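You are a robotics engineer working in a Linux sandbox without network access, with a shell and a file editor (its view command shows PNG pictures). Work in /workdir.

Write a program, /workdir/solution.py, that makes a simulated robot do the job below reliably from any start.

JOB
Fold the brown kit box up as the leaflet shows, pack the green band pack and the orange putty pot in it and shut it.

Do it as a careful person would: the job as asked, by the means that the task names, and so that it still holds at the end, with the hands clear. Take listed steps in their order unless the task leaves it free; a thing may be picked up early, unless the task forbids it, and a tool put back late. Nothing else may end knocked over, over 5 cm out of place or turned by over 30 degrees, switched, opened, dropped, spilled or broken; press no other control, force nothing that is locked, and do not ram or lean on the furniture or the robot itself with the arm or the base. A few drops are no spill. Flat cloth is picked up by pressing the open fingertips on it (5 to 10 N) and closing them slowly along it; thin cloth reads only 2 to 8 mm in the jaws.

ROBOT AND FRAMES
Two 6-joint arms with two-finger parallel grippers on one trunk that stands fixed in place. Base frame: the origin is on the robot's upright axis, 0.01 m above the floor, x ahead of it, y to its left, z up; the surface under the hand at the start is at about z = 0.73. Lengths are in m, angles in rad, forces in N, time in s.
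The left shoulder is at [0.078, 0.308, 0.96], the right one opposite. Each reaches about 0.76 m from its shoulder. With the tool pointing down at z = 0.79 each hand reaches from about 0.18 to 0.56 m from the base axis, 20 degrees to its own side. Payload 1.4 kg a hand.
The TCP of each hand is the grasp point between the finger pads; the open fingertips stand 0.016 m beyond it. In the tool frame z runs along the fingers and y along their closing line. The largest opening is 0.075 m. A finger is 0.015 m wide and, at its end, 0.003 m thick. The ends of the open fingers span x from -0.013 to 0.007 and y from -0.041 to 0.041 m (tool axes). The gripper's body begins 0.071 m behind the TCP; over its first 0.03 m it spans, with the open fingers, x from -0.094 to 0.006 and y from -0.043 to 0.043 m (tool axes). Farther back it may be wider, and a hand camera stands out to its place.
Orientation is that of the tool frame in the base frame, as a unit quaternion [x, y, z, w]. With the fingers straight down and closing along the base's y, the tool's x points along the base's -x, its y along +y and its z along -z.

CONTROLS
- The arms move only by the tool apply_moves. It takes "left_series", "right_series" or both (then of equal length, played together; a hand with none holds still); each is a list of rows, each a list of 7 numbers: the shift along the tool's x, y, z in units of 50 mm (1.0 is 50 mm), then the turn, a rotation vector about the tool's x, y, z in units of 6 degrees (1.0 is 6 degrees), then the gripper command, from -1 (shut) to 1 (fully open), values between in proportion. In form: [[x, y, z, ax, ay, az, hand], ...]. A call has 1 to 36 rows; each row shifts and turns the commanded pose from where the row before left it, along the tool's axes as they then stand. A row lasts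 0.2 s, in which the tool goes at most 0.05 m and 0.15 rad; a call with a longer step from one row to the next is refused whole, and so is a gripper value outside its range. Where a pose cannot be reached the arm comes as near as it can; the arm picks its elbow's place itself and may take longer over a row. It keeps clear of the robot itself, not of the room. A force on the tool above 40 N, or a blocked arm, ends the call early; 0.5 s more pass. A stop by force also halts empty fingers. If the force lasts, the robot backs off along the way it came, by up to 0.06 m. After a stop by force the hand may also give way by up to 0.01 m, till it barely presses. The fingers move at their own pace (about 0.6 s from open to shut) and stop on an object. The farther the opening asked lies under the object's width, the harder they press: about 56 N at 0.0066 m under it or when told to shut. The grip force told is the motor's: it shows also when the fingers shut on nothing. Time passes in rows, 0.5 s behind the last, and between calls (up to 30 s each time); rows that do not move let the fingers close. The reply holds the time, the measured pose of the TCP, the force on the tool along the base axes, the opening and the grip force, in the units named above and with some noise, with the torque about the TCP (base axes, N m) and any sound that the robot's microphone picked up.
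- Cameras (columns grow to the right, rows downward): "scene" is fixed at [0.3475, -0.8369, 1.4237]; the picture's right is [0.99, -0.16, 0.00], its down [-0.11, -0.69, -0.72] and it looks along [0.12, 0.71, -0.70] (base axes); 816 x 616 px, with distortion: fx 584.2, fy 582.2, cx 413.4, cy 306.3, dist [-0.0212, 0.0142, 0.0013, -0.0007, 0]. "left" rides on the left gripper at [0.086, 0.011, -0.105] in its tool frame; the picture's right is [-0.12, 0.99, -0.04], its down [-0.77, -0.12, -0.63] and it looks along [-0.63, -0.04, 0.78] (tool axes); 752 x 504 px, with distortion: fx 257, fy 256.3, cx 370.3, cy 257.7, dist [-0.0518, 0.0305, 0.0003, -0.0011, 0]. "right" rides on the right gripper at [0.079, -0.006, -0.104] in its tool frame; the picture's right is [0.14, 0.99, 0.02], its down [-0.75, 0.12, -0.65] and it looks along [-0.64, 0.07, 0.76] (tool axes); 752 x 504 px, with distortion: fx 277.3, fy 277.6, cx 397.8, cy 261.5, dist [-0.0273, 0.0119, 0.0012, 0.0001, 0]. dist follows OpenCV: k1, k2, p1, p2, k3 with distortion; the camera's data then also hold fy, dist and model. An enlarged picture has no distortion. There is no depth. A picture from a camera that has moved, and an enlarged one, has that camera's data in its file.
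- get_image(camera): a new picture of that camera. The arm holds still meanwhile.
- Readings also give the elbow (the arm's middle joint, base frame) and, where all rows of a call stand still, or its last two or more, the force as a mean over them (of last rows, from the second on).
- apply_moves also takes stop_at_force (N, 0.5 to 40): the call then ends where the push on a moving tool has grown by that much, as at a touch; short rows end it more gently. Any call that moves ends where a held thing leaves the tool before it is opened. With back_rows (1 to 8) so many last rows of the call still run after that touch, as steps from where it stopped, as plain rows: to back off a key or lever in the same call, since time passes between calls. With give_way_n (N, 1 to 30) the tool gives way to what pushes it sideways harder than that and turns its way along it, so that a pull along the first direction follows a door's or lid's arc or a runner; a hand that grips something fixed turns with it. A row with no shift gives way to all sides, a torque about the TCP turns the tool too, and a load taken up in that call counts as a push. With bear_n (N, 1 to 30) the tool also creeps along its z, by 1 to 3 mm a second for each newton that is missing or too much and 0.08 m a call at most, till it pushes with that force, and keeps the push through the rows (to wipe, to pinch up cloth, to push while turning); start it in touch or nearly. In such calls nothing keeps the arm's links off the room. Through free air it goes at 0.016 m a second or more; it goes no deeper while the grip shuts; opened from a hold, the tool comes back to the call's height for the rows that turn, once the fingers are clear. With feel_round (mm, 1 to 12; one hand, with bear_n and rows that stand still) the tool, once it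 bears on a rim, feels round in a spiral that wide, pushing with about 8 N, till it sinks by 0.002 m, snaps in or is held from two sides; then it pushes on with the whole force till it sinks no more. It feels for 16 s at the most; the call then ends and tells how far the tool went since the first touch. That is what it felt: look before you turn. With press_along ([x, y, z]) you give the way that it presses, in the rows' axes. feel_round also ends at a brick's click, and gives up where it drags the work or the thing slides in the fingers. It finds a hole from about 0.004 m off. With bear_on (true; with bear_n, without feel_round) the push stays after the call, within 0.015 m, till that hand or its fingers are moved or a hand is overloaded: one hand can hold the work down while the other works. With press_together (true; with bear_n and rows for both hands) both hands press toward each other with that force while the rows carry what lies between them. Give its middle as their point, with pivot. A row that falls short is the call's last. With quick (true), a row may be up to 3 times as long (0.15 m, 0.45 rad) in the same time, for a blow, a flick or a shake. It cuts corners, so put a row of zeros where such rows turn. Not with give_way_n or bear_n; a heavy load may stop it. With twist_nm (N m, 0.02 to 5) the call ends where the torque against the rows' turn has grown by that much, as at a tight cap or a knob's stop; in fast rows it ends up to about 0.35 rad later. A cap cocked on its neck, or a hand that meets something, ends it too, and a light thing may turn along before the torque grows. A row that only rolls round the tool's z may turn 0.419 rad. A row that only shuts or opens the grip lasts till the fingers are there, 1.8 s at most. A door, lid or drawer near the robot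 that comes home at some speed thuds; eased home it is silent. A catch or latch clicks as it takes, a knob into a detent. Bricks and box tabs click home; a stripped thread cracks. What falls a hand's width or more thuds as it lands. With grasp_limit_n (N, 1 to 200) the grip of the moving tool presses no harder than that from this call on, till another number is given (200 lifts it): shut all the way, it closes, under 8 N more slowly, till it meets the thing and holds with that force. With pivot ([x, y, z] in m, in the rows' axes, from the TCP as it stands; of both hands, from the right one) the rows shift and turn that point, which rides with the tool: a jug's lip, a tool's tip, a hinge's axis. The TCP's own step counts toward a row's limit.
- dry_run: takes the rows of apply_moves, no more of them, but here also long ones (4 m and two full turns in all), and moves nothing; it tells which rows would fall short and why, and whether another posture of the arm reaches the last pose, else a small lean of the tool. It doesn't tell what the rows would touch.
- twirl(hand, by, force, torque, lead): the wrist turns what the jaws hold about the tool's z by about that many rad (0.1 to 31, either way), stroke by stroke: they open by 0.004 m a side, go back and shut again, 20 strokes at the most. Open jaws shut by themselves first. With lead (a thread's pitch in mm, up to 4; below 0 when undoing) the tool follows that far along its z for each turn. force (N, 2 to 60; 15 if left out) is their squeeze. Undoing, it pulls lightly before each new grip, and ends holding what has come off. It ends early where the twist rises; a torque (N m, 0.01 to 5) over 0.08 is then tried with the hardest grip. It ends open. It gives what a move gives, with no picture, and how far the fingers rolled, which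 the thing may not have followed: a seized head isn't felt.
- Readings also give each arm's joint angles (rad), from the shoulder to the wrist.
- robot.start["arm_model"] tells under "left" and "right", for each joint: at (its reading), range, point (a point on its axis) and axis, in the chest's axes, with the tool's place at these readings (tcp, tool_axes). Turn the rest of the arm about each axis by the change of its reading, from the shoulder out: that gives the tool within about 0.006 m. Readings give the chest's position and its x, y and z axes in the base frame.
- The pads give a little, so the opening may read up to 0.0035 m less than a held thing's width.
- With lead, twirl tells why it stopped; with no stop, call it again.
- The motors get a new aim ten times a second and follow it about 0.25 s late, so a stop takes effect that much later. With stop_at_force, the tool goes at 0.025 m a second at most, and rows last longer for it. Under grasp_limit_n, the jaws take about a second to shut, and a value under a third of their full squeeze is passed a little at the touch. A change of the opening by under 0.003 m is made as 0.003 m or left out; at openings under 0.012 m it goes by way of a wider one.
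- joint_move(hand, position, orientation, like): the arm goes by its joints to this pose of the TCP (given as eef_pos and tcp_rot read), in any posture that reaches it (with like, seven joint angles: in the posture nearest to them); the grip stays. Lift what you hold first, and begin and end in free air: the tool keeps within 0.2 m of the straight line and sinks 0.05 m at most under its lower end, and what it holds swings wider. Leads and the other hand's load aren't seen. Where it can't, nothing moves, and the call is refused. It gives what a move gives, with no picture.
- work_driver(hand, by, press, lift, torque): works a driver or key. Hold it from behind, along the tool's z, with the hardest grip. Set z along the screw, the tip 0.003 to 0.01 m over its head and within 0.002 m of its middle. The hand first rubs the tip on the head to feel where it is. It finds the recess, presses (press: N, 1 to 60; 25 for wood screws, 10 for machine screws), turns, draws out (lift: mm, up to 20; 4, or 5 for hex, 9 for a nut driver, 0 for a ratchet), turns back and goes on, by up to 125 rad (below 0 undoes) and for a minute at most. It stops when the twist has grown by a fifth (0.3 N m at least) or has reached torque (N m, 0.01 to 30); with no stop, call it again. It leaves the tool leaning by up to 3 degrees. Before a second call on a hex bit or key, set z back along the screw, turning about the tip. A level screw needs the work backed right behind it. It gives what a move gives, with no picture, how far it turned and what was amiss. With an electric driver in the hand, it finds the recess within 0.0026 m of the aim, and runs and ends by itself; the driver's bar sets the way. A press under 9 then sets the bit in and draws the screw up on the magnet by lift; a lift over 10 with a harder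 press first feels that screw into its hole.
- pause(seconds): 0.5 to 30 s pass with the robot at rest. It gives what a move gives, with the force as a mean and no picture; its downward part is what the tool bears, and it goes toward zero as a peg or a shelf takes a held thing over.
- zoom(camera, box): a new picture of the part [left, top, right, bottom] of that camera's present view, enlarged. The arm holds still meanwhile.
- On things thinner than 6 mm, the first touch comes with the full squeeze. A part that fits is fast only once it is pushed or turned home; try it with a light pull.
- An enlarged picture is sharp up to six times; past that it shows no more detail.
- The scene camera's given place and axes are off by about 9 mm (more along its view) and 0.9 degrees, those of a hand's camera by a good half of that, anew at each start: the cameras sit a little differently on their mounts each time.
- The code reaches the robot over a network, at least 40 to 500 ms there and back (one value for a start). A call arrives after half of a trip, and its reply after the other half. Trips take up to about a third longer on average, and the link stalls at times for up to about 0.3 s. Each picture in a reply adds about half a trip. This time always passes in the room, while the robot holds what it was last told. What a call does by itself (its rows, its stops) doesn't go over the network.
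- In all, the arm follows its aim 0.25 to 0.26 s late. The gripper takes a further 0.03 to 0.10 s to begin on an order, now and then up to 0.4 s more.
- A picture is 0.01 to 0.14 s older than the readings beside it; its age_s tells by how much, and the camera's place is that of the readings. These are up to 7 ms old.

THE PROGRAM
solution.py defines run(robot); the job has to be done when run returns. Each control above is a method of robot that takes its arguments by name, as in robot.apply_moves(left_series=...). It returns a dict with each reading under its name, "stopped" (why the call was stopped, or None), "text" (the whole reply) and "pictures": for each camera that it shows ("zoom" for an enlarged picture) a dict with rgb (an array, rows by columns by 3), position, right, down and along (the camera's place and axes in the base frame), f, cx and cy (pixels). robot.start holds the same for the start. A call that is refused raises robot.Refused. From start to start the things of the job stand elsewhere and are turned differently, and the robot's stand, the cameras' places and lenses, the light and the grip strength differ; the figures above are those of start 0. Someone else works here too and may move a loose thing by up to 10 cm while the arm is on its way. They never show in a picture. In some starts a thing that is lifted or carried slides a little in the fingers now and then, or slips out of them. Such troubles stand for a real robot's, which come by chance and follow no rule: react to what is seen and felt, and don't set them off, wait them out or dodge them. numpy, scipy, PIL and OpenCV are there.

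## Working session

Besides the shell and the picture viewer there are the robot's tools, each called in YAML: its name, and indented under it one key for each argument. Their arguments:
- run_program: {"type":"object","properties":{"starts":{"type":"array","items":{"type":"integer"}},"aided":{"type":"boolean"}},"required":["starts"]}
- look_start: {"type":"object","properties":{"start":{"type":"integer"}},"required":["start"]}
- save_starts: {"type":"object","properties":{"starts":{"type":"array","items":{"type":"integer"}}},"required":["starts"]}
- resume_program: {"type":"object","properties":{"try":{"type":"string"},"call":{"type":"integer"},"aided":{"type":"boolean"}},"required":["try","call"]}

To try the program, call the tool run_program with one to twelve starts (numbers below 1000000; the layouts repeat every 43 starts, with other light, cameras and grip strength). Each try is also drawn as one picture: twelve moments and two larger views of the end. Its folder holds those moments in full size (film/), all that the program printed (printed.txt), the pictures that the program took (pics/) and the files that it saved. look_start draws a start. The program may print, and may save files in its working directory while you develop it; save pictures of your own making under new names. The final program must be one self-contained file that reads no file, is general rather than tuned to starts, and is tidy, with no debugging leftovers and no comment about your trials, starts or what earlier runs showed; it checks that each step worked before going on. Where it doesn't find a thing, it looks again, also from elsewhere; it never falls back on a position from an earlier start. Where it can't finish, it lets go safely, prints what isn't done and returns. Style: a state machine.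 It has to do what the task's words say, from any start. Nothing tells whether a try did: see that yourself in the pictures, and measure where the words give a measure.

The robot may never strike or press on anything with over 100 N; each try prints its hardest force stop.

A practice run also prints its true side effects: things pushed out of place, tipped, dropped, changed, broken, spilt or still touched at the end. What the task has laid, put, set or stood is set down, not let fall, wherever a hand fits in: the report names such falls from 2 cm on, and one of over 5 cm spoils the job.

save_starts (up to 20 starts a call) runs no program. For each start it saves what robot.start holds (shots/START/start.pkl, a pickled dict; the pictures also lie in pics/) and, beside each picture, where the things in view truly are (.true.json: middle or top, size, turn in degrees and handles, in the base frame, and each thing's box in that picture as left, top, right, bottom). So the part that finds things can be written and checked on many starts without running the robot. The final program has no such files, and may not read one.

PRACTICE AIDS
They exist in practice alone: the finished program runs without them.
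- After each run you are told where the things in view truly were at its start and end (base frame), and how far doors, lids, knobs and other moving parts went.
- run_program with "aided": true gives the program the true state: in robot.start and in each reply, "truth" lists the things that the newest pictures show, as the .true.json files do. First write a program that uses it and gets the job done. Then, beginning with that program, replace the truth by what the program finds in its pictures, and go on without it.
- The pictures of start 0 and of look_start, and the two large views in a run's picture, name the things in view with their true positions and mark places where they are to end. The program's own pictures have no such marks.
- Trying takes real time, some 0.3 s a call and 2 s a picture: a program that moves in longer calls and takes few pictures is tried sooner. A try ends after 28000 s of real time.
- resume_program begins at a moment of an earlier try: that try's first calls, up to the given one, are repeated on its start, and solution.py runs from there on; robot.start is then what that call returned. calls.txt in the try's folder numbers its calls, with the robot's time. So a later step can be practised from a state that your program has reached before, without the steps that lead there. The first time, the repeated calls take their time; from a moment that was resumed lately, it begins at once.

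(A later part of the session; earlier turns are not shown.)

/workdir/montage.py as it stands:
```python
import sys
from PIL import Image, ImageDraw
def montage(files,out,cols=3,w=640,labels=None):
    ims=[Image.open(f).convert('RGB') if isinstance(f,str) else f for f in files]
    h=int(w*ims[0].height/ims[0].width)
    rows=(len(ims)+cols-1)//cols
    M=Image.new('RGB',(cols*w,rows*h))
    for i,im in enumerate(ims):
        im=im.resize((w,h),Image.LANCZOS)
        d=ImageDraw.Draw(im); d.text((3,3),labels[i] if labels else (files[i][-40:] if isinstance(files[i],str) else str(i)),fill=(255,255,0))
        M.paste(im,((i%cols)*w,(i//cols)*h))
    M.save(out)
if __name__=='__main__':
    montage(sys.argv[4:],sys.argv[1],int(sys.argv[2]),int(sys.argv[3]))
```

```bash
cd /workdir; mkdir -p src exp; cat > src/a_geom.py <<'EOF'
import cv2
import numpy as np
from scipy.spatial.transform import Rotation

# ----------------------------------------------------------------------------
# Geometry
# ----------------------------------------------------------------------------

MM = 0.001
X, Y, Z = np.eye(3)


def frame(rot=None, pos=(0, 0, 0)):
    out = np.eye(4)
    if rot is not None:
        out[:3, :3] = rot
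    out[:3, 3] = pos
    return out


def rodrigues(vec):
    return cv2.Rodrigues(np.asarray(vec, float))[0]


def rotvec(rot):
    return Rotation.from_matrix(rot).as_rotvec()


def spin(axis, degrees):
    return rodrigues(np.asarray(axis, float) * np.radians(degrees))


def turn_about(point, axis, degrees):
    rot = spin(axis, degrees)
    return frame(rot, point - rot @ point)


def inverse(pose):
    return frame(pose[:3, :3].T, -pose[:3, :3].T @ pose[:3, 3])


def apply(pose, points):
    return np.asarray(points, float) @ pose[:3, :3].T + pose[:3, 3]


def unit(vec):
    return vec / (np.linalg.norm(vec, axis=-1, keepdims=True) + 1e-12)


def heading(degrees):
    return np.array([np.cos(np.radians(degrees)), np.sin(np.radians(degrees)), 0.0])


def blend(a, b, share):
    rot = a[:3, :3] @ rodrigues(rotvec(a[:3, :3].T @ b[:3, :3]) * share)
    return frame(rot, a[:3, 3] + (b[:3, 3] - a[:3, 3]) * share)


# ----------------------------------------------------------------------------
# The arms
# ----------------------------------------------------------------------------

HANDS = ("left", "right")
DOWN = np.diag([-1.0, 1.0, -1.0])
TIP = np.array([0.001, 0.0, 0.016])
SHOULDER = {"left": np.array([0.06, 0.3, 0.96]), "right": np.array([0.06, -0.3, 0.96])}
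JOINT_POINTS = np.array([[0, 0, 0], [0.02, 0, 0], [0.02, 0, 0.264], [0.265, 0, 0.324],
                         [0.339, 0, 0.324], [0.339, 0, 0.324]])
JOINT_AXES = np.array([Z, Y, Y, Y, Z, X])
JOINT_LOW = np.array([-2.58, -1.536, -1.536, -1.536, -1.536, -2.059])
JOINT_HIGH = np.array([2.58, 2.059, 1.483, 1.536, 1.536, 2.059])
TOOL_AT_ZERO = frame(np.array([-Z, Y, X]).T, (0.5053, 0, 0.28))
WRIST = np.array([-0.044, 0, -0.1663])


def attitude(yaw, lean_to=0.0, lean=0.0):
    """Fingers down and turned by yaw, then the hand leant towards the heading lean_to."""
    return spin(heading(lean_to + 90), lean) @ spin(Z, yaw) @ DOWN


def tip_pose(point, rot, tip=TIP):
    return frame(rot, np.asarray(point, float) - rot @ tip)


def link_frames(hand, joints):
    out, pose = [], frame(None, SHOULDER[hand])
    for point, axis, angle in zip(JOINT_POINTS, JOINT_AXES, joints):
        pose = pose @ turn_about(point, axis, np.degrees(angle))
        out.append(pose)
    return out


def forward(hand, joints):
    return link_frames(hand, joints)[-1] @ TOOL_AT_ZERO


def solve_joints(hand, pose):
    """The joint angles for a tool pose, and their margin to the limits (below 0: out of reach)."""
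    wrist = apply(pose, WRIST) - SHOULDER[hand]
    yaw = np.arctan2(wrist[1], wrist[0])
    rot = rodrigues(-yaw * Z) @ pose[:3, :3] @ TOOL_AT_ZERO[:3, :3].T
    pitch = np.arctan2(-rot[2, 0], rot[0, 0])
    swing = np.arcsin(np.clip(rot[1, 0], -1, 1))
    roll = np.arctan2(-rot[1, 2], rot[1, 1])
    out = np.hypot(*wrist[:2]) - 0.02 - 0.074 * np.cos(pitch)
    up = wrist[2] + 0.074 * np.sin(pitch)
    upper, fore, span = 0.264, np.hypot(0.245, 0.06), np.hypot(out, up)
    cosine = (span ** 2 - upper ** 2 - fore ** 2) / (2 * upper * fore)
    bend = np.arccos(np.clip(cosine, -1, 1))
    shoulder = np.arctan2(out, up) - np.arctan2(fore * np.sin(bend), upper + fore * np.cos(bend))
    elbow = bend - np.arctan2(0.245, 0.06)
    joints = np.array([yaw, shoulder, elbow, pitch - shoulder - elbow, swing, roll])
    margin = min((joints - JOINT_LOW).min(), (JOINT_HIGH - joints).min(),
                 (upper + fore - 0.004 - span) * 10)
    return joints, margin
EOF
cat > exp/rig0.py <<'EOF'

import time, pickle
np.set_printoptions(precision=4,suppress=True,linewidth=200)
_log=open('log.txt','w')
def log(*a):
    print(*a,file=_log,flush=True)
def read_pose(r,h): return frame(Rotation.from_quat(r[h+'_tcp_rot']).as_matrix(),r[h+'_eef_pos'])
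class Rig:
    def __init__(s,robot):
        s.robot=robot;s.r=robot.start;s.cmd={h:read_pose(s.r,h) for h in HANDS};s.grip={h:(s.r[h+'_finger_gap']/.0375-1) for h in HANDS}
        s.cam=None;s.n=0
    def pose(s,h): return read_pose(s.r,h)
    def tip(s,h): return apply(s.pose(h),TIP)
    def rows(s,h,path,step,turn):
        rows=[];cur=s.cmd[h]
        for w in path:
            if np.isscalar(w):
                s.grip[h]=w;rows.append([0.]*6+[float(w)]);continue
            n=int(max(np.linalg.norm(w[:3,3]-cur[:3,3])/step,np.linalg.norm(rotvec(cur[:3,:3].T@w[:3,:3]))/turn))+1
            a=cur
            if solve_joints(h,w)[1]<0: log('UNREACHABLE',h,w[:3,3],solve_joints(h,w))
            for i in range(n):
                b=blend(a,w,(i+1)/n);d=inverse(cur)@b;cur=b
                rows.append([float(x) for x in (*(d[:3,3]/.05),*(rotvec(d[:3,:3])/np.radians(6)),np.clip(s.grip[h],-1,1))])
        s.cmd[h]=cur
        return rows
    def move(s,left=None,right=None,step=.03,turn=.14,**kw):
        R={h:s.rows(h,p,step,turn) for h,p in zip(HANDS,(left,right)) if p is not None}
        n=max(map(len,R.values()))
        for h in R: R[h]+= [[0.]*6+[R[h][-1][6]]]*(n-len(R[h]))
        for i in range(0,n,36):
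            s.r=s.robot.apply_moves(**{h+'_series':R[h][i:i+36] for h in R},**kw);s.n+=1
            if s.r['stopped']: log('STOPPED',s.r['stopped'])
            ex=[l for l in s.r['text'].split('\n') if not l.startswith(('left_','right_','time_s','chest','left joints','right joints'))]
            if ex: log('TEXT',ex)
        for h in R:
            log(f'#{s.n} t{s.r["time_s"]}',h,'tip',s.tip(h),'err',((s.tip(h)-apply(s.cmd[h],TIP))*1000).round(1),'F',s.r[h+'_ft_force'],'gap',s.r[h+'_finger_gap'])
        return s.r
    def zoom(s,p,w=.2):
        if s.cam is None: s.cam=s.robot.get_image(camera='scene')['pictures']['scene'];s.n+=1
        cam=s.cam
        d=np.array(p)-cam['position'];z=d@cam['along'];u=cam['cx']+cam['f']*(d@cam['right'])/z;v=cam['cy']+cam['f']*(d@cam['down'])/z;w=w*cam['f']/z
        r=s.robot.zoom(camera='scene',box=[int(max(0,u-w)),int(max(0,v-w*.755)),int(min(816,u+w)),int(min(616,v+w*.755))]);s.n+=1
        return s.truth(r)
    def look(s,h):
        r=s.robot.get_image(camera=h);s.n+=1
        pickle.dump({'pic':r['pictures'][h],'r':{k:v for k,v in s.r.items() if k not in('truth','pictures')},'truth':r.get('truth'),'hand':h,'cmd':s.cmd},open(f'look{s.n:03d}.pkl','wb'))
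        return s.truth(r)
    def truth(s,r):
        T={t['name'].replace('brown kit box','B').replace('B ',''):t for t in r.get('truth',[])}
        log(f'#{s.n} TRUTH',T['B']['centre'] if 'B' in T else '',T.get('B',{}).get('yaw'),T.get('B',{}).get('tilt'),{n:t['now'] for n,t in T.items() if abs(t.get('now',0))>.6})
        return T
EOF
cat > exp/e1.py <<'EOF'
def run(robot):
    g=Rig(robot);T=g.truth(robot.start)
    B=frame(spin(Z,T['B']['yaw']-180),np.array(T['B']['centre']))
    P=lambda x,y,z,R:B@tip_pose(np.array([x,y,z])*MM,R)
    RL=attitude(-70,110,35);RR=attitude(-90,180,35)
    RR=attitude(90,200,35)
    g.move(left=[P(20,50,200,RL),-1],right=[P(-170,-30,150,RR),-1])
    g.look('left')
    g.move(left=[P(20,50,30,RL)],right=[P(-165,-30,30,RR)])
    g.look('left');g.look('right')
    for z in [15,5,-5,-15,-25]: g.move(left=[P(20,50,z,RL)],step=.005)
    g.look('left')
    for z in [20,15,10,5,0,-5,-10]:
        g.move(right=[P(-165,-30,z,RR)],step=.005)
        if g.tip('right')[2]-apply(g.cmd['right'],TIP)[2]>.005: break
    z0=apply(inverse(B),g.tip('right'))[2]*1000;log('z0',z0)
    g.look('right');g.zoom(g.tip('right'),.1)
    for x in [-150,-140,-130,-120]: g.move(right=[P(x,-30,z0-4,RR)],step=.003)
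    g.zoom(g.tip('right'),.1)
    for a in [15,30,45,60,90]:
        g.move(right=[P(-91.5-32*np.cos(np.radians(a)),-30,z0+40*np.sin(np.radians(a)),RR)],step=.003)
        g.zoom(g.tip('right'),.1)
    g.move(right=[P(-160,-30,z0+50,RR)],step=.01)
    g.zoom(B[:3,3],.2)
    robot.pause(seconds=10)
    g.zoom(B[:3,3],.2)
EOF
cat > mk <<'EOF'
#!/bin/bash
cat "$@" > /workdir/solution.py
EOF
cat > last <<'EOF'
#!/bin/bash
ls -d /workdir/runs/* | tail -${1:-1} | head -1
EOF
chmod +x mk last; ./mk src/a_geom.py exp/rig0.py exp/e1.py; cd src; python3 - <<'EOF'
from a_geom import *
import pickle
st=pickle.load(open('../shots/0/start.pkl','rb'))
for h in HANDS:
    T=frame(Rotation.from_quat(st[h+'_tcp_rot']).as_matrix(),st[h+'_eef_pos'])
    q,m=solve_joints(h,T);print(q.round(3),m,st[h+'_joint angles'],abs(forward(h,q)-T).max())
B=frame(spin(Z,12),[.387,-.178,.732])
print(solve_joints('left',B@tip_pose([.02,.05,0],attitude(-70,110,35))))
print(solve_joints('right',B@tip_pose([-.165,-.03,0],attitude(90,200,35))))
EOF
```

```text
[ 0.425  0.469 -0.17   1.271  0.006  0.415] 0.26495967093055683 [-0.424, 0.469, 0.0, 1.4, 1.272, 1.578, -0.414] 2.220446049250313e-16
[0.298 0.262 0.104 1.199 0.007 0.288] 0.33732077840641916 [0.298, 0.262, 0.0, 1.674, 1.199, 1.564, 0.288] 3.3306690738754696e-16
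(array([-0.88573121,  0.92333864, -0.03980869,  0.08016887, -0.07246146,
        0.10385378]), np.float64(0.9977882315954906))
(array([ 0.5668524 ,  0.94311133,  1.72946646, -1.71263033, -0.00478763,
       -1.21489293]), np.float64(-0.24646645579977822))
```

```bash
cd /workdir; sed -i 's/attitude(90,200,35)/attitude(90,180,15)/' exp/e1.py; ./mk src/a_geom.py exp/rig0.py exp/e1.py
```

```text
(no output)
```

run_program:
  starts: [0]
  aided: true

```text
start 0: the program ran to its end; ended at 47 s after 34 calls; force stops 0; side effects: kit box is still touched; picture: runs/004_start0/film.png
truly, at the start (base frame, m): brown kit box middle [0.387, -0.178, 0.732], turned -168.0 degrees; green band pack middle [0.556, 0.026, 0.749], turned 94.0 degrees; brown kit box inside top [0.388, -0.18, 0.733], turned -168.0 degrees; orange putty pot middle [0.591, -0.101, 0.752], turned 96.0 degrees; blue lead middle [0.452, 0.393, 0.743]; brown kit box right side middle [0.272, -0.202, 0.732], turned to -0.0 degrees (shut 90.0, open 0.0); red lead middle [0.452, 0.361, 0.743]; brown kit box back wall middle [0.409, -0.284, 0.732], turned to 0.0 degrees (shut 90.0, open 0.0); brown kit box right back ear middle [0.294, -0.307, 0.732], turned to -0.0 degrees (shut 90.0, open 0.0); black lead middle [0.453, 0.33, 0.743]; brown kit box front wall middle [0.366, -0.072, 0.732], turned to 0.1 degrees (shut 90.0, open 0.0); brown kit box right front ear middle [0.25, -0.097, 0.732], turned to 0.1 degrees (shut 90.0, open 0.0); blue plug middle [0.223, 0.39, 0.747], turned 90.0 degrees; red plug middle [0.224, 0.359, 0.747], turned -88.0 degrees; yellow lead middle [0.453, 0.299, 0.743]; brown kit box wall top middle [0.36, -0.043, 0.732], turned to 0.0 degrees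 (shut 90.0, open 0.0)
truly, at the end (base frame, m): brown kit box middle [0.389, -0.18, 0.732], turned -168.0 degrees; green band pack middle [0.556, 0.026, 0.749], turned 94.0 degrees; brown kit box inside top [0.389, -0.182, 0.733], turned -168.0 degrees; orange putty pot middle [0.591, -0.101, 0.752], turned 96.0 degrees; brown kit box front wall middle [0.367, -0.074, 0.732], turned to 0.0 degrees (shut 90.0, open 0.0); brown kit box wall top middle [0.361, -0.045, 0.732], turned to 0.0 degrees (shut 90.0, open 0.0); brown kit box inner wall middle [0.356, -0.016, 0.732], turned to 0.0 degrees (shut 90.0, open 0.0); brown kit box left front ear middle [0.483, -0.051, 0.732], turned to 0.0 degrees (shut 90.0, open 0.0); brown kit box left side middle [0.505, -0.157, 0.732], turned to 0.0 degrees (shut 90.0, open 0.0); brown kit box right front ear middle [0.252, -0.099, 0.732], turned to 0.1 degrees (shut 90.0, open 0.0); brown kit box right side middle [0.273, -0.204, 0.732], turned to 0.0 degrees (shut 90.0, open 0.0); brown kit box right back ear middle [0.295, -0.309, 0.732], turned to 0.0 degrees (shut 90.0, open 0.0); brown kit box back wall middle [0.411, -0.286, 0.732], turned to 0.0 degrees (shut 90.0, open 0.0); kit goods board middle [0.57, -0.02, 0.735], turned -80.0 degrees; brown kit box left back ear middle [0.526, -0.262, 0.732], turned to 0.0 degrees (shut 90.0, open 0.0); brown kit box right lid wing middle [0.327, -0.412, 0.732], turned to -0.0 degrees (shut 90.0, open 0.0)
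truly, parts that move: brown kit box right side turns from 90 (shut) to 0 (open) degrees: -0 at the start, -0 to -0 on the way, 0 at the end; brown kit box back wall turns from 90 (shut) to 0 (open) degrees: 0 at the start, 0 to 0 on the way, 0 at the end; brown kit box right back ear turns from 90 (shut) to 0 (open) degrees: -0 at the start, -0 to -0 on the way, 0 at the end; brown kit box front wall turns from 90 (shut) to 0 (open) degrees: 0.1 at the start, 0 to 0.1 on the way, 0 at the end; brown kit box right front ear turns from 90 (shut) to 0 (open) degrees: 0.1 at the start, 0.1 to 0.1 on the way, 0.1 at the end; brown kit box wall top turns from 90 (shut) to 0 (open) degrees: 0 at the start, 0 to 0 on the way, 0 at the end; brown kit box inner wall turns from 90 (shut) to 0 (open) degrees: 0 at the start, 0 to 0 on the way, 0 at the end; brown kit box left front ear turns from 90 (shut) to 0 (open) degrees: 0 at the start, 0 to 0 on the way, 0 at the end
```

```bash
cd /workdir; D=$(./last); cat $D/log.txt; python3 montage.py tmp/m.png 4 480 $(ls $D/pics/*.png | grep -v 000_ | grep -v scene | head -12)
```

```text
#0 TRUTH [0.387, -0.178, 0.732] -168.0 0 {}
#1 t5.7 left tip [ 0.3948 -0.1273  0.9321] err [-1.4 -2.4  0.1] F [1.3, -1.7, 1.5] gap 0.0
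#1 t5.7 right tip [ 0.2253 -0.2421  0.8805] err [-1.6  0.6 -1.5] F [-0.7, -1.5, -2.8] gap 0.0
#2 TRUTH [0.387, -0.178, 0.732] -168.0 0 {}
TEXT ["right hand out of reach, approached as far as the arm can: row 5 (row 5: the arm would meet the robot's body; short by 0.025 m and 0.0 rad)"]
#3 t7.6 left tip [ 0.3924 -0.122   0.79  ] err [-3.7  3.  28. ] F [-1.4, 0.1, 1.2] gap 0.0
#3 t7.6 right tip [ 0.2298 -0.2447  0.7887] err [-2.  -3.1 26.7] F [-0.7, 0.9, 1.3] gap 0.0
#4 TRUTH [0.387, -0.178, 0.732] -168.0 0 {}
#5 TRUTH [0.387, -0.178, 0.732] -168.0 0 {}
#6 t9.6 left tip [ 0.3945 -0.1254  0.777 ] err [-1.7 -0.4 30. ] F [0.1, 0.7, 2.4] gap 0.0
#7 t10.9 left tip [ 0.3946 -0.1253  0.7662] err [-1.6 -0.3 29.2] F [0.0, -0.5, 2.8] gap 0.0
#8 t12.1 left tip [ 0.3955 -0.1247  0.7569] err [-0.6  0.3 29.9] F [-0.7, 0.1, 2.1] gap 0.0
#9 t13.4 left tip [ 0.3949 -0.1241  0.7473] err [-1.3  0.9 30.3] F [-0.2, 1.3, 1.3] gap 0.0
#10 t14.7 left tip [ 0.3957 -0.125   0.7421] err [-0.5 -0.1 35.1] F [-4.9, 5.2, 9.8] gap 0.0
#11 TRUTH [0.389, -0.18, 0.732] -168.0 0 {}
TEXT ["right hand out of reach, approached as far as the arm can: row 2 (row 2: the arm would meet the robot's body; short by 0.003 m and 0.0 rad)"]
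#12 t16.0 right tip [ 0.2307 -0.2446  0.7875] err [-1.2 -2.9 35.5] F [-1.6, -0.9, 5.4] gap 0.0
z0 55.518626299773665
#13 TRUTH [0.389, -0.18, 0.732] -168.0 0 {}
#15 TRUTH [0.389, -0.18, 0.732] -168.0 0 {}
#16 t19.9 right tip [ 0.2464 -0.2411  0.8167] err [-0.1 -2.6 33.1] F [-0.7, 1.3, -3.2] gap 0.0
#17 t21.4 right tip [ 0.254  -0.2395  0.8185] err [-2.3 -3.  35. ] F [-3.3, 0.3, 0.2] gap 0.0
#18 t22.8 right tip [ 0.2621 -0.2389  0.8172] err [-4.  -4.6 33.7] F [-3.4, -0.2, -0.1] gap 0.0
#19 t24.3 right tip [ 0.2726 -0.2364  0.8175] err [-3.3 -4.1 34. ] F [-4.1, -0.6, 0.5] gap 0.0
#20 TRUTH [0.389, -0.18, 0.732] -168.0 0 {}
#21 t26.2 right tip [ 0.2731 -0.2346  0.8311] err [-0.4 -1.8 33.2] F [0.6, -0.9, -2.2] gap 0.0
#22 TRUTH [0.389, -0.18, 0.732] -168.0 0 {}
#23 t28.0 right tip [ 0.2761 -0.2346  0.8405] err [-0.5 -2.4 32.9] F [0.0, 1.0, -3.0] gap 0.0
#24 TRUTH [0.389, -0.18, 0.732] -168.0 0 {}
#25 t29.7 right tip [ 0.2818 -0.2333  0.8495] err [ 0.2 -2.3 33.7] F [-1.3, -0.2, -2.1] gap 0.0
#26 TRUTH [0.389, -0.18, 0.732] -168.0 0 {}
#27 t31.5 right tip [ 0.2886 -0.2318  0.858 ] err [ 0.5 -2.1 35.8] F [-3.0, 0.1, -1.3] gap 0.0
#28 TRUTH [0.389, -0.18, 0.732] -168.0 0 {}
#29 t33.6 right tip [ 0.3032 -0.2283  0.8628] err [-0.6 -2.  35.3] F [-3.3, -0.8, -0.7] gap 0.0
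#30 TRUTH [0.389, -0.18, 0.732] -168.0 0 {}
#31 t36.0 right tip [ 0.2386 -0.2391  0.8739] err [ 1.9  1.5 36.3] F [2.8, 0.7, 1.3] gap 0.0
#32 TRUTH [0.389, -0.18, 0.732] -168.0 0 {}
#33 TRUTH [0.389, -0.18, 0.732] -168.0 0 {}
```

View /workdir/tmp/m.png

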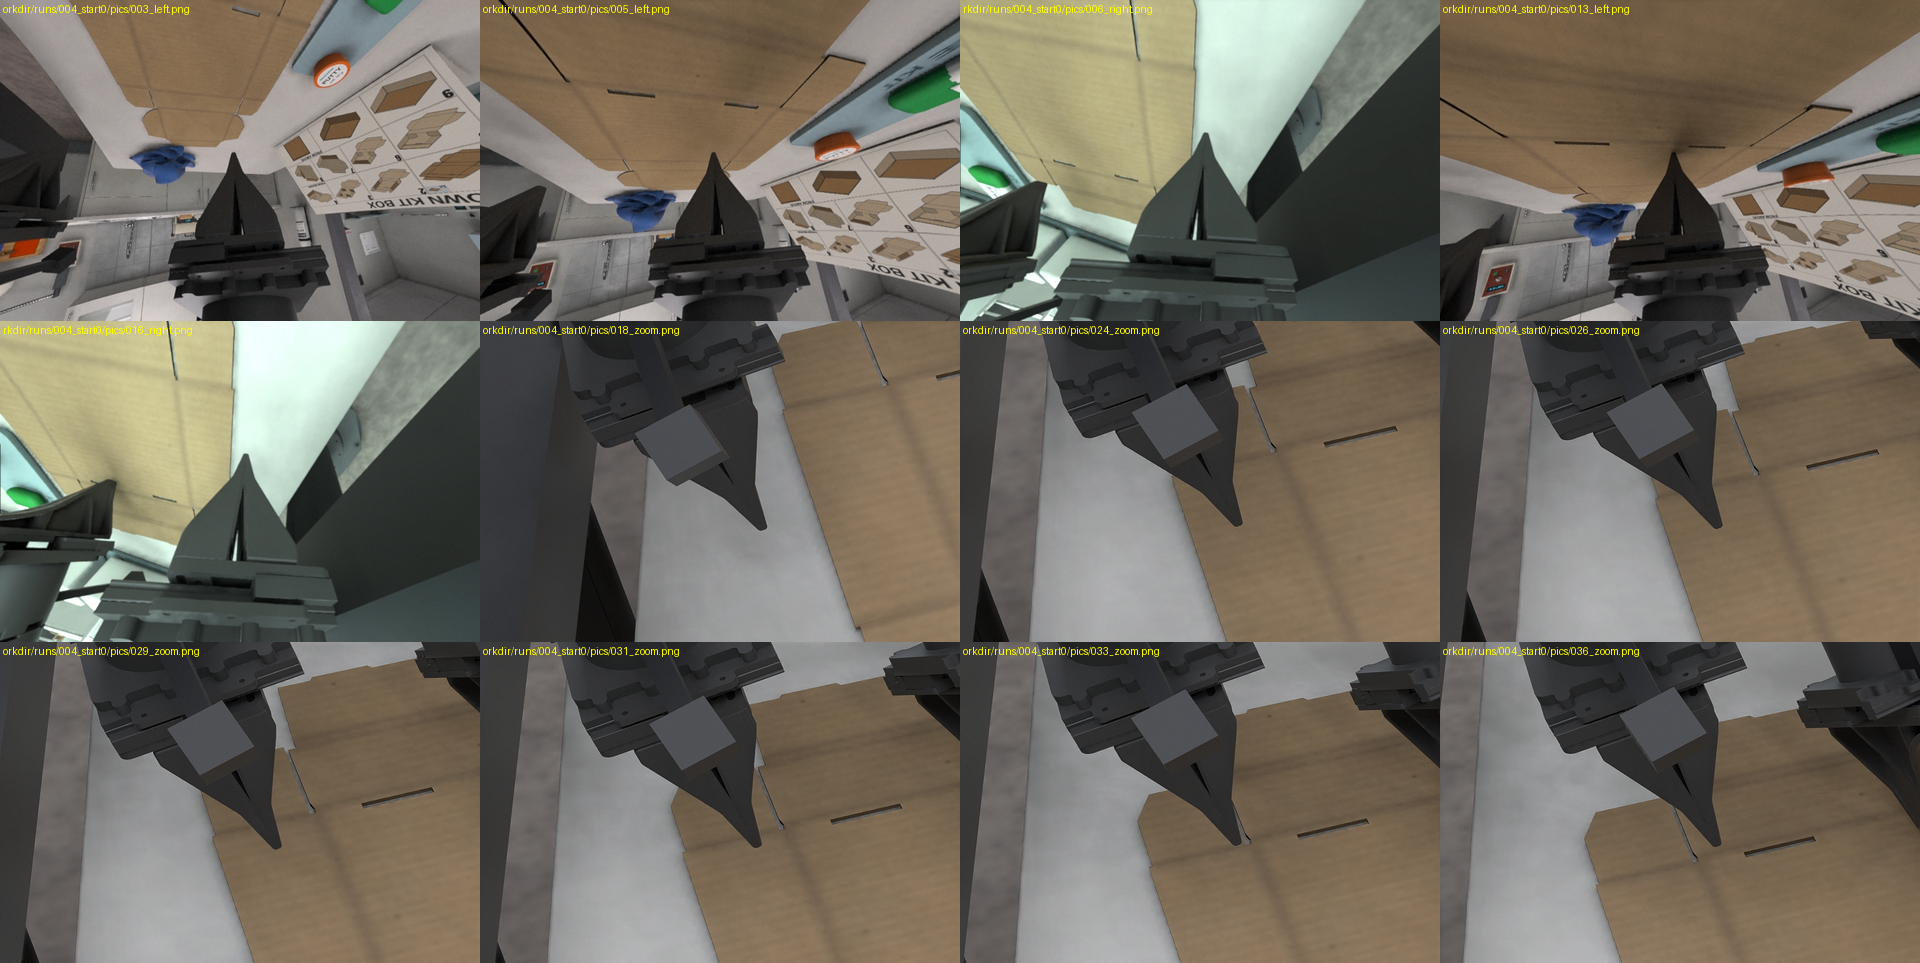

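```bash
cd /workdir; cat > exp/e2.py <<'EOF'
def run(robot):
    g=Rig(robot);T=g.truth(robot.start)
    B=frame(spin(Z,T['B']['yaw']-180),np.array(T['B']['centre']));zt=B[2,3]
    rng=np.random.default_rng(int(B[0,3]*1000))
    park={'left':tip_pose([.3,.35,zt+.2],attitude(0,180,10)),'right':tip_pose([.3,-.48,zt+.2],attitude(-20,180,10))}
    g.move(left=[park['left'],-1],right=[park['right'],-1])
    for h in HANDS:
        n=0
        while n<22:
            p=np.array([rng.uniform(.3,.5),rng.uniform(-.2,.03) if h=='left' else rng.uniform(-.35,0),zt+rng.uniform(.07,.16)])
            az=np.degrees(np.arctan2(*(p-SHOULDER[h])[1::-1]))
            R=attitude(az+rng.uniform(-105,105),rng.uniform(0,360),rng.uniform(0,40))
            P=tip_pose(p,R);c=apply(P,[.085,0,-.105]);al=R@[-.63,0,.78]
            ok=True
            for s in np.linspace(0,1,12)[1:]:
                Q=blend(g.cmd[h],P,s);pts=apply(Q,[[.1,0,-.105],WRIST,[-.09,0,-.07],TIP])
                if solve_joints(h,Q)[1]<.08 or pts[:,0].min()<.2 or pts[:,2].min()<zt+.06 or ((pts[:,1]>B[1,3]+.2)&(pts[:,2]<zt+.15)).any() or ((pts[:,1]<B[1,3]-.27)&(pts[:,2]<zt+.15)).any(): ok=False
            if n==0 and h=='left' and not ok:
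                if g.cmd[h][1,3]>.2: g.move(left=[tip_pose([.35,0,zt+.2],attitude(-30,150,20))])
            if not ok or unit(B[:3,3]-c)@unit(al+R@[.3,0,.25])<.85: continue
            g.move(**{h:[P,1 if n%6==0 else -1,1 if n%6==0 else -1,1 if n%6==0 else -1]},step=.045);g.look(h);n+=1
            if n%5==0:
                for d in ([0,0,.01],[0,0,-.01]):
                    g.move(**{h:[frame(None,rng.normal(size=3)*.008)@P@frame(rodrigues(rng.normal(size=3)*.03)),P,-1,-1]});g.look(h)
        Q=g.cmd[h].copy();Q=tip_pose([Q[0,3],Q[1,3],zt+.2],attitude(0,180,20))
        g.move(**{h:[Q,park[h]]})
    for yaw in [0,90,-80]:
      for x in [.26,.24,.22,.2,.18,.16]:
        Q=tip_pose([x,-.1,zt],attitude(45+yaw));A=tip_pose([.3,-.1,zt],attitude(45+yaw))
        rows=[]
        for d in (inverse(g.cmd['right'])@A,inverse(A)@Q): rows.append([float(v) for v in (*(d[:3,3]/.05),*(rotvec(d[:3,:3])/np.radians(6)),-1)])
        log(yaw,x,robot.dry_run(right_series=rows)['text'][:170],round(solve_joints('right',Q)[1],2))
EOF
./mk src/a_geom.py exp/rig0.py exp/e2.py
```

```text
(no output)
```

run_program:
  starts: [0,7,11]
  aided: true

```text
start 0: the program ran to its end; ended at 222 s after 142 calls; force stops 0; side effects: none; picture: runs/005_start0/film.png
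truly, at the start (base frame, m): brown kit box middle [0.387, -0.178, 0.732], turned -168.0 degrees; green band pack middle [0.556, 0.026, 0.749], turned 94.0 degrees; brown kit box inside top [0.388, -0.18, 0.733], turned -168.0 degrees; orange putty pot middle [0.591, -0.101, 0.752], turned 96.0 degrees; blue lead middle [0.452, 0.393, 0.743]; brown kit box right side middle [0.272, -0.202, 0.732], turned to -0.0 degrees (shut 90.0, open 0.0); red lead middle [0.452, 0.361, 0.743]; brown kit box back wall middle [0.409, -0.284, 0.732], turned to 0.0 degrees (shut 90.0, open 0.0); brown kit box right back ear middle [0.294, -0.307, 0.732], turned to -0.0 degrees (shut 90.0, open 0.0); black lead middle [0.453, 0.33, 0.743]; brown kit box front wall middle [0.366, -0.072, 0.732], turned to 0.1 degrees (shut 90.0, open 0.0); brown kit box right front ear middle [0.25, -0.097, 0.732], turned to 0.1 degrees (shut 90.0, open 0.0); blue plug middle [0.223, 0.39, 0.747], turned 90.0 degrees; red plug middle [0.224, 0.359, 0.747], turned -88.0 degrees; yellow lead middle [0.453, 0.299, 0.743]; brown kit box wall top middle [0.36, -0.043, 0.732], turned to 0.0 degrees (shut 90.0, open 0.0)
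truly, at the end (base frame, m): brown kit box middle [0.387, -0.178, 0.732], turned -168.0 degrees; green band pack middle [0.556, 0.026, 0.749], turned 94.0 degrees; brown kit box inside top [0.388, -0.18, 0.733], turned -168.0 degrees; orange putty pot middle [0.591, -0.101, 0.752], turned 96.0 degrees; brown kit box right lid wing middle [0.326, -0.41, 0.732], turned to -0.0 degrees (shut 90.0, open 0.0); suction unit middle [0.324, 0.179, 0.789], turned -179.0 degrees; blue shorts middle [0.376, -0.625, 0.763], its own corners (two of the hem, then the upper outer ends) [[0.325, -0.617, 0.731], [0.333, -0.737, 0.731], [0.442, -0.748, 0.735], [0.466, -0.599, 0.733]], the middle of its top edge [0.396, -0.704, 0.731], 19% lying open; brown kit box lid flap middle [0.45, -0.482, 0.733], turned to 0.1 degrees (shut 90.0, open 0.0); blue lead middle [0.452, 0.393, 0.743]; brown kit box lid middle [0.43, -0.385, 0.732], turned to 0.4 degrees (shut 90.0, open 0.0); brown kit box right back ear middle [0.294, -0.307, 0.732], turned to -0.0 degrees (shut 90.0, open 0.0); electrotherapy board middle [0.453, 0.27, 0.735], turned -179.0 degrees; brown kit box back wall middle [0.409, -0.284, 0.732], turned to 0.0 degrees (shut 90.0, open 0.0); brown kit box left lid wing middle [0.536, -0.367, 0.732], turned to -0.0 degrees (shut 90.0, open 0.0); brown kit box right side middle [0.272, -0.202, 0.732], turned to -0.0 degrees (shut 90.0, open 0.0); muscle stimulator middle [0.584, 0.181, 0.789], turned -179.0 degrees
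truly, parts that move: brown kit box right side turns from 90 (shut) to 0 (open) degrees: -0 at the start, -0 to -0 on the way, -0 at the end; brown kit box back wall turns from 90 (shut) to 0 (open) degrees: 0 at the start, 0 to 0 on the way, 0 at the end; brown kit box right back ear turns from 90 (shut) to 0 (open) degrees: -0 at the start, -0 to -0 on the way, -0 at the end; brown kit box front wall turns from 90 (shut) to 0 (open) degrees: 0.1 at the start, 0.1 to 0.1 on the way, 0.1 at the end; brown kit box right front ear turns from 90 (shut) to 0 (open) degrees: 0.1 at the start, 0.1 to 0.1 on the way, 0.1 at the end; brown kit box wall top turns from 90 (shut) to 0 (open) degrees: 0 at the start, 0 to 0 on the way, 0 at the end; brown kit box right lid wing turns from 90 (shut) to 0 (open) degrees: -0 at the start, -0 to -0 on the way, -0 at the end; brown kit box lid flap turns from 90 (shut) to 0 (open) degrees: 0.1 at the start, 0.1 to 0.1 on the way, 0.1 at the end

start 7: the program ran to its end; ended at 256 s after 142 calls; force stops 0; side effects: none; picture: runs/005_start7/film.png
truly, at the start (base frame, m): brown kit box middle [0.295, -0.149, 0.733], turned 176.0 degrees; green band pack middle [0.514, 0.027, 0.751], turned 102.0 degrees; brown kit box inside top [0.295, -0.15, 0.735], turned 176.0 degrees; orange putty pot middle [0.531, -0.071, 0.754], turned 116.0 degrees; red plug middle [0.212, 0.418, 0.749], turned -95.0 degrees; black plug middle [0.208, 0.387, 0.749], turned 83.0 degrees; blue plug middle [0.215, 0.449, 0.749], turned 83.0 degrees; brown kit box back wall middle [0.288, -0.257, 0.733], turned to 0.0 degrees (shut 90.0, open 0.0); yellow plug middle [0.205, 0.357, 0.749], turned 83.0 degrees; brown kit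 box lid middle [0.281, -0.359, 0.734], turned to 0.5 degrees (shut 90.0, open 0.0); suction unit middle [0.29, 0.227, 0.79], turned 174.0 degrees; green plug middle [0.202, 0.326, 0.749], turned 83.0 degrees; brown kit box left back ear middle [0.405, -0.264, 0.733], turned to -0.0 degrees (shut 90.0, open 0.0); brown kit box left lid wing middle [0.388, -0.37, 0.734], turned to -0.0 degrees (shut 90.0, open 0.0); red lead middle [0.439, 0.393, 0.745]; black lead middle [0.436, 0.362, 0.745]
truly, at the end (base frame, m): brown kit box middle [0.295, -0.149, 0.733], turned 176.0 degrees; green band pack middle [0.514, 0.027, 0.751], turned 102.0 degrees; brown kit box inside top [0.295, -0.15, 0.735], turned 176.0 degrees; orange putty pot middle [0.531, -0.071, 0.754], turned 116.0 degrees; suction unit middle [0.29, 0.227, 0.79], turned 174.0 degrees; blue shorts middle [0.245, -0.577, 0.765], its own corners (two of the hem, then the upper outer ends) [[0.196, -0.563, 0.733], [0.189, -0.683, 0.733], [0.295, -0.707, 0.737], [0.337, -0.562, 0.735]], the middle of its top edge [0.255, -0.657, 0.733], 19% lying open; brown kit box lid flap middle [0.274, -0.458, 0.735], turned to 0.1 degrees (shut 90.0, open 0.0); brown kit box lid middle [0.281, -0.359, 0.734], turned to 0.5 degrees (shut 90.0, open 0.0); electrotherapy board middle [0.429, 0.302, 0.737], turned 174.0 degrees; brown kit box left lid wing middle [0.388, -0.37, 0.734], turned to -0.0 degrees (shut 90.0, open 0.0); blue lead middle [0.442, 0.424, 0.745]; brown kit box right lid wing middle [0.173, -0.355, 0.734], turned to -0.0 degrees (shut 90.0, open 0.0); brown kit box back wall middle [0.288, -0.257, 0.733], turned to 0.0 degrees (shut 90.0, open 0.0); brown kit box left back ear middle [0.405, -0.264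, 0.733], turned to -0.0 degrees (shut 90.0, open 0.0); muscle stimulator middle [0.548, 0.199, 0.79], turned 174.0 degrees; brown kit box right back ear middle [0.17, -0.248, 0.733], turned to -0.0 degrees (shut 90.0, open 0.0)
truly, parts that move: brown kit box back wall turns from 90 (shut) to 0 (open) degrees: 0 at the start, 0 to 0 on the way, 0 at the end; brown kit box lid turns from 90 (shut) to 0 (open) degrees: 0.5 at the start, 0.5 to 0.5 on the way, 0.5 at the end; brown kit box left back ear turns from 90 (shut) to 0 (open) degrees: -0 at the start, -0 to -0 on the way, -0 at the end; brown kit box left lid wing turns from 90 (shut) to 0 (open) degrees: -0 at the start, -0 to -0 on the way, -0 at the end; brown kit box lid flap turns from 90 (shut) to 0 (open) degrees: 0.1 at the start, 0.1 to 0.1 on the way, 0.1 at the end; brown kit box inner wall turns from 90 (shut) to 0 (open) degrees: 0 at the start, 0 to 0 on the way, 0 at the end; brown kit box wall top turns from 90 (shut) to 0 (open) degrees: 0 at the start, 0 to 0 on the way, 0 at the end; brown kit box front wall turns from 90 (shut) to 0 (open) degrees: 0 at the start, 0 to 0 on the way, 0 at the end

start 11: the program ran to its end; ended at 192 s after 142 calls; force stops 0; side effects: none; picture: runs/005_start11/film.png
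truly, at the start (base frame, m): brown kit box middle [0.347, -0.08, 0.743], turned 164.0 degrees; green band pack middle [0.606, 0.036, 0.761], turned 111.0 degrees; brown kit box inside top [0.346, -0.082, 0.745], turned 164.0 degrees; orange putty pot middle [0.574, -0.08, 0.764], turned -146.0 degrees; suction unit middle [0.38, 0.219, 0.8], turned 174.0 degrees; brown kit box inner wall middle [0.393, 0.081, 0.743], turned to -0.0 degrees (shut 90.0, open 0.0); brown kit box wall top middle [0.385, 0.053, 0.743], turned to -0.0 degrees (shut 90.0, open 0.0); brown kit box right front ear middle [0.263, 0.056, 0.743], turned to -0.0 degrees (shut 90.0, open 0.0); brown kit box front wall middle [0.377, 0.024, 0.743], turned to -0.0 degrees (shut 90.0, open 0.0); brown kit box back wall middle [0.317, -0.184, 0.743], turned to -0.0 degrees (shut 90.0, open 0.0); brown kit box right side middle [0.233, -0.048, 0.743], turned to -0.0 degrees (shut 90.0, open 0.0); brown kit box right back ear middle [0.204, -0.151, 0.743], turned to 0.0 degrees (shut 90.0, open 0.0); brown kit box left front ear middle [0.49, -0.009, 0.743], turned to -0.0 degrees (shut 90.0, open 0.0); brown kit box lid middle [0.289, -0.283, 0.743], turned to 0.0 degrees (shut 90.0, open 0.0); brown kit box left back ear middle [0.431, -0.216, 0.743], turned to 0.0 degrees (shut 90.0, open 0.0); brown kit box right lid wing middle [0.185, -0.257, 0.743], turned to 0.0 degrees (shut 90.0, open 0.0)
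truly, at the end (base frame, m): brown kit box middle [0.347, -0.08, 0.743], turned 164.0 degrees; green band pack middle [0.606, 0.036, 0.761], turned 111.0 degrees; brown kit box inside top [0.346, -0.082, 0.745], turned 164.0 degrees; orange putty pot middle [0.574, -0.08, 0.764], turned -146.0 degrees; brown kit box left side middle [0.461, -0.113, 0.743], turned to 0.0 degrees (shut 90.0, open 0.0); brown kit box left front ear middle [0.49, -0.009, 0.743], turned to -0.0 degrees (shut 90.0, open 0.0); brown kit box lid flap middle [0.262, -0.378, 0.743], turned to 0.0 degrees (shut 90.0, open 0.0); brown kit box right lid wing middle [0.185, -0.257, 0.743], turned to 0.0 degrees (shut 90.0, open 0.0); brown kit box front wall middle [0.377, 0.024, 0.743], turned to -0.0 degrees (shut 90.0, open 0.0); brown kit box left back ear middle [0.431, -0.216, 0.743], turned to 0.0 degrees (shut 90.0, open 0.0); brown kit box lid middle [0.289, -0.283, 0.743], turned to 0.0 degrees (shut 90.0, open 0.0); brown kit box wall top middle [0.385, 0.053, 0.743], turned to -0.0 degrees (shut 90.0, open 0.0); brown kit box back wall middle [0.317, -0.184, 0.743], turned to -0.0 degrees (shut 90.0, open 0.0); kit goods board middle [0.589, -0.022, 0.747], turned -88.0 degrees; brown kit box inner wall middle [0.393, 0.081, 0.743], turned to -0.0 degrees (shut 90.0, open 0.0); brown kit box right side middle [0.233, -0.048, 0.743], turned to -0.0 degrees (shut 90.0, open 0.0)
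truly, parts that move: brown kit box inner wall turns from 90 (shut) to 0 (open) degrees: -0 at the start, -0 to -0 on the way, -0 at the end; brown kit box wall top turns from 90 (shut) to 0 (open) degrees: -0 at the start, -0 to -0 on the way, -0 at the end; brown kit box right front ear turns from 90 (shut) to 0 (open) degrees: -0 at the start, -0 to -0 on the way, -0 at the end; brown kit box front wall turns from 90 (shut) to 0 (open) degrees: -0 at the start, -0 to -0 on the way, -0 at the end; brown kit box back wall turns from 90 (shut) to 0 (open) degrees: -0 at the start, -0 to -0 on the way, -0 at the end; brown kit box right side turns from 90 (shut) to 0 (open) degrees: -0 at the start, -0 to -0 on the way, -0 at the end; brown kit box right back ear turns from 90 (shut) to 0 (open) degrees: 0 at the start, 0 to 0 on the way, 0 at the end; brown kit box left front ear turns from 90 (shut) to 0 (open) degrees: -0 at the start, -0 to -0 on the way, -0 at the end
```

```bash
cd /workdir; ls runs; grep -h -E "TEXT|STOP|UNRE" runs/00[567]*/log.txt; tail -18 $(./last 3)/log.txt; python3 - <<'EOF'
import json,numpy as np
c=json.load(open('start0/pics/000_scene.json'))
for u,v,z in [(243,113,.893),(217,444,.893),(0,466,.893),(207,477,.85),(207,477,.83),(250,240,.73),(231,610,.73)]:
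    d=np.array(c['along'])+np.array(c['right'])*(u-c['cx'])/c['f']+np.array(c['down'])*(v-c['cy'])/c['fy']
    print((c['position']+d*(z-c['position'][2])/d[2]).round(3))
EOF
```

```text
001_start0
003_start0
004_start0
005_start0
005_start11
005_start7
UNREACHABLE left [ 0.4312 -0.099   0.9584] (array([-0.8427,  1.1183, -1.3306,  1.5455,  0.2582, -0.8117]), np.float64(-0.4044751092739962))
TEXT ["left hand out of reach, approached as far as the arm can: row 7 (row 7: the arm can't take that pose from this posture; short by 0.006 m and 0.105 rad)"]
TEXT ['right hand out of reach, approached as far as the arm can: row 8 (row 8: the arm would meet the other arm; short by 0.044 m and 0.07 rad)']
TEXT ['right hand out of reach, approached as far as the arm can: row 17 (row 17: joint 6 at its end (1 is at the shoulder); short by 0.005 m and 0.122 rad)']
TEXT ['right hand out of reach, approached as far as the arm can: row 3 (row 3: the arm would meet the other arm; short by 0.003 m and 0.14 rad)']
TEXT ['right hand out of reach, approached as far as the arm can: row 1 (row 1: the arm would meet the other arm; short by 0.02 m and 0.052 rad)']
TEXT ["right hand out of reach, approached as far as the arm can: row 11 (row 11: the arm would meet the robot's body; short by 0.009 m and 0.14 rad)"]
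TEXT ['right hand out of reach, approached as far as the arm can: row 6 (row 6: joint 3 at its end (1 is at the shoulder); short by 0.013 m and 0.105 rad)']
TEXT ['right hand out of reach, approached as far as the arm can: row 7 (row 7: joint 3 at its end (1 is at the shoulder); short by 0.006 m and 0.035 rad)']
TEXT ['right hand out of reach, approached as far as the arm can: row 15 (row 15: joint 6 at its end (1 is at the shoulder); short by 0.003 m and 0.07 rad)']
TEXT ["right hand out of reach, approached as far as the arm can: row 11 (row 11: the arm would meet the robot's body; short by 0.021 m and 0.017 rad)"]
0 0.26 every row is in reach 0.96
0 0.24 every row is in reach 0.89
0 0.22 right hand would fall short: row 2 (row 2: the arm would meet the robot's body; short by 0.01 m and 0.0 rad; no clear posture reaches the last pose from here; it does wit 0.83
0 0.2 right hand would fall short: row 2 (row 2: the arm would meet the robot's body; short by 0.031 m and 0.0 rad; no clear posture reaches the last pose from here; it does wi 0.77
0 0.18 right hand would fall short: row 2 (row 2: the arm would meet the robot's body; short by 0.05 m and 0.0 rad; no clear posture reaches the last pose from here; it does wit 0.72
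0 0.16 right hand would fall short: row 2 (row 2: the arm would meet the robot's body; short by 0.071 m and 0.0 rad; no clear posture reaches the last pose from here; it does wi 0.67
90 0.26 every row is in reach 0.65
90 0.24 right hand would fall short: row 2 (row 2: the arm would meet the robot's body; short by 0.018 m and 0.0 rad; no clear posture reaches the last pose from here; it does wi 0.7
90 0.22 right hand would fall short: row 2 (row 2: the arm would meet the robot's body; short by 0.037 m and 0.0 rad; no clear posture reaches the last pose from here; it does wi 0.67
90 0.2 right hand would fall short: row 2 (row 2: the arm would meet the robot's body; short by 0.056 m and 0.0 rad; no clear posture reaches the last pose from here) 0.63
90 0.18 right hand would fall short: row 2 (row 2: the arm would meet the robot's body; short by 0.077 m and 0.0 rad; no clear posture reaches the last pose from here) 0.59
90 0.16 right hand would fall short: row 2 (row 2: the arm would meet the robot's body; short by 0.097 m and 0.0 rad; no clear posture reaches the last pose from here) 0.57
-80 0.26 every row is in reach 0.8
-80 0.24 right hand would fall short: row 2 (row 2: the arm would meet the robot's body; short by 0.008 m and 0.0 rad; no clear posture reaches the last pose from here; it does wi 0.73
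-80 0.22 right hand would fall short: row 2 (row 2: the arm would meet the robot's body; short by 0.028 m and 0.0 rad; no clear posture reaches the last pose from here; it does wi 0.66
-80 0.2 right hand would fall short: row 2 (row 2: the arm would meet the robot's body; short by 0.049 m and 0.0 rad; no clear posture reaches the last pose from here; it does wi 0.59
-80 0.18 right hand would fall short: row 2 (row 2: the arm would meet the robot's body; short by 0.068 m and 0.0 rad; no clear posture reaches the last pose from here; it does wi 0.54
-80 0.16 right hand would fall short: row 2 (row 2: the arm would meet the robot's body; short by 0.089 m and 0.0 rad; no clear posture reaches the last pose from here; it does wi 0.48
[0.193 0.308 0.893]
[ 0.199 -0.468  0.893]
[-0.017 -0.458  0.893]
[ 0.18  -0.479  0.85 ]
[ 0.174 -0.466  0.83 ]
[0.183 0.105 0.73 ]
[ 0.185 -0.576  0.73 ]
```

```bash
cd /workdir; cat > tmp/top.py <<'EOF'
import pickle,numpy as np,cv2
out=[]
for s in range(20):
    c=pickle.load(open(f'shots/{s}/start.pkl','rb'))['pictures']['scene']
    k=360
    xs=np.arange(.95,0,-1/k);ys=np.arange(.4,-.75,-1/k)
    Y,X=np.meshgrid(ys,xs)
    P=np.stack([X,Y,0*X+.742],-1)-c['position']
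    u=c['cx']+c['f']*(P@c['right'])/(P@c['along']);v=c['cy']+c['fy']*(P@c['down'])/(P@c['along'])
    o=cv2.remap(c['rgb'][...,::-1].copy(),u.astype('f4'),v.astype('f4'),cv2.INTER_LINEAR)
    for x in (.19,.4,.6): cv2.line(o,(0,int((.95-x)*k)),(500,int((.95-x)*k)),(0,0,255) if x<.2 else (255,200,0))
    for y in (.3,0,-.3): cv2.line(o,(int((.4-y)*k),0),(int((.4-y)*k),500),(255,200,0))
    cv2.putText(o,str(s),(5,20),0,.7,(0,255,255),2)
    out.append(o)
cv2.imwrite('tmp/m.png',np.vstack([np.hstack(out[i:i+5]) for i in range(0,20,5)]))
EOF
python3 tmp/top.py
```

```text
(no output)
```

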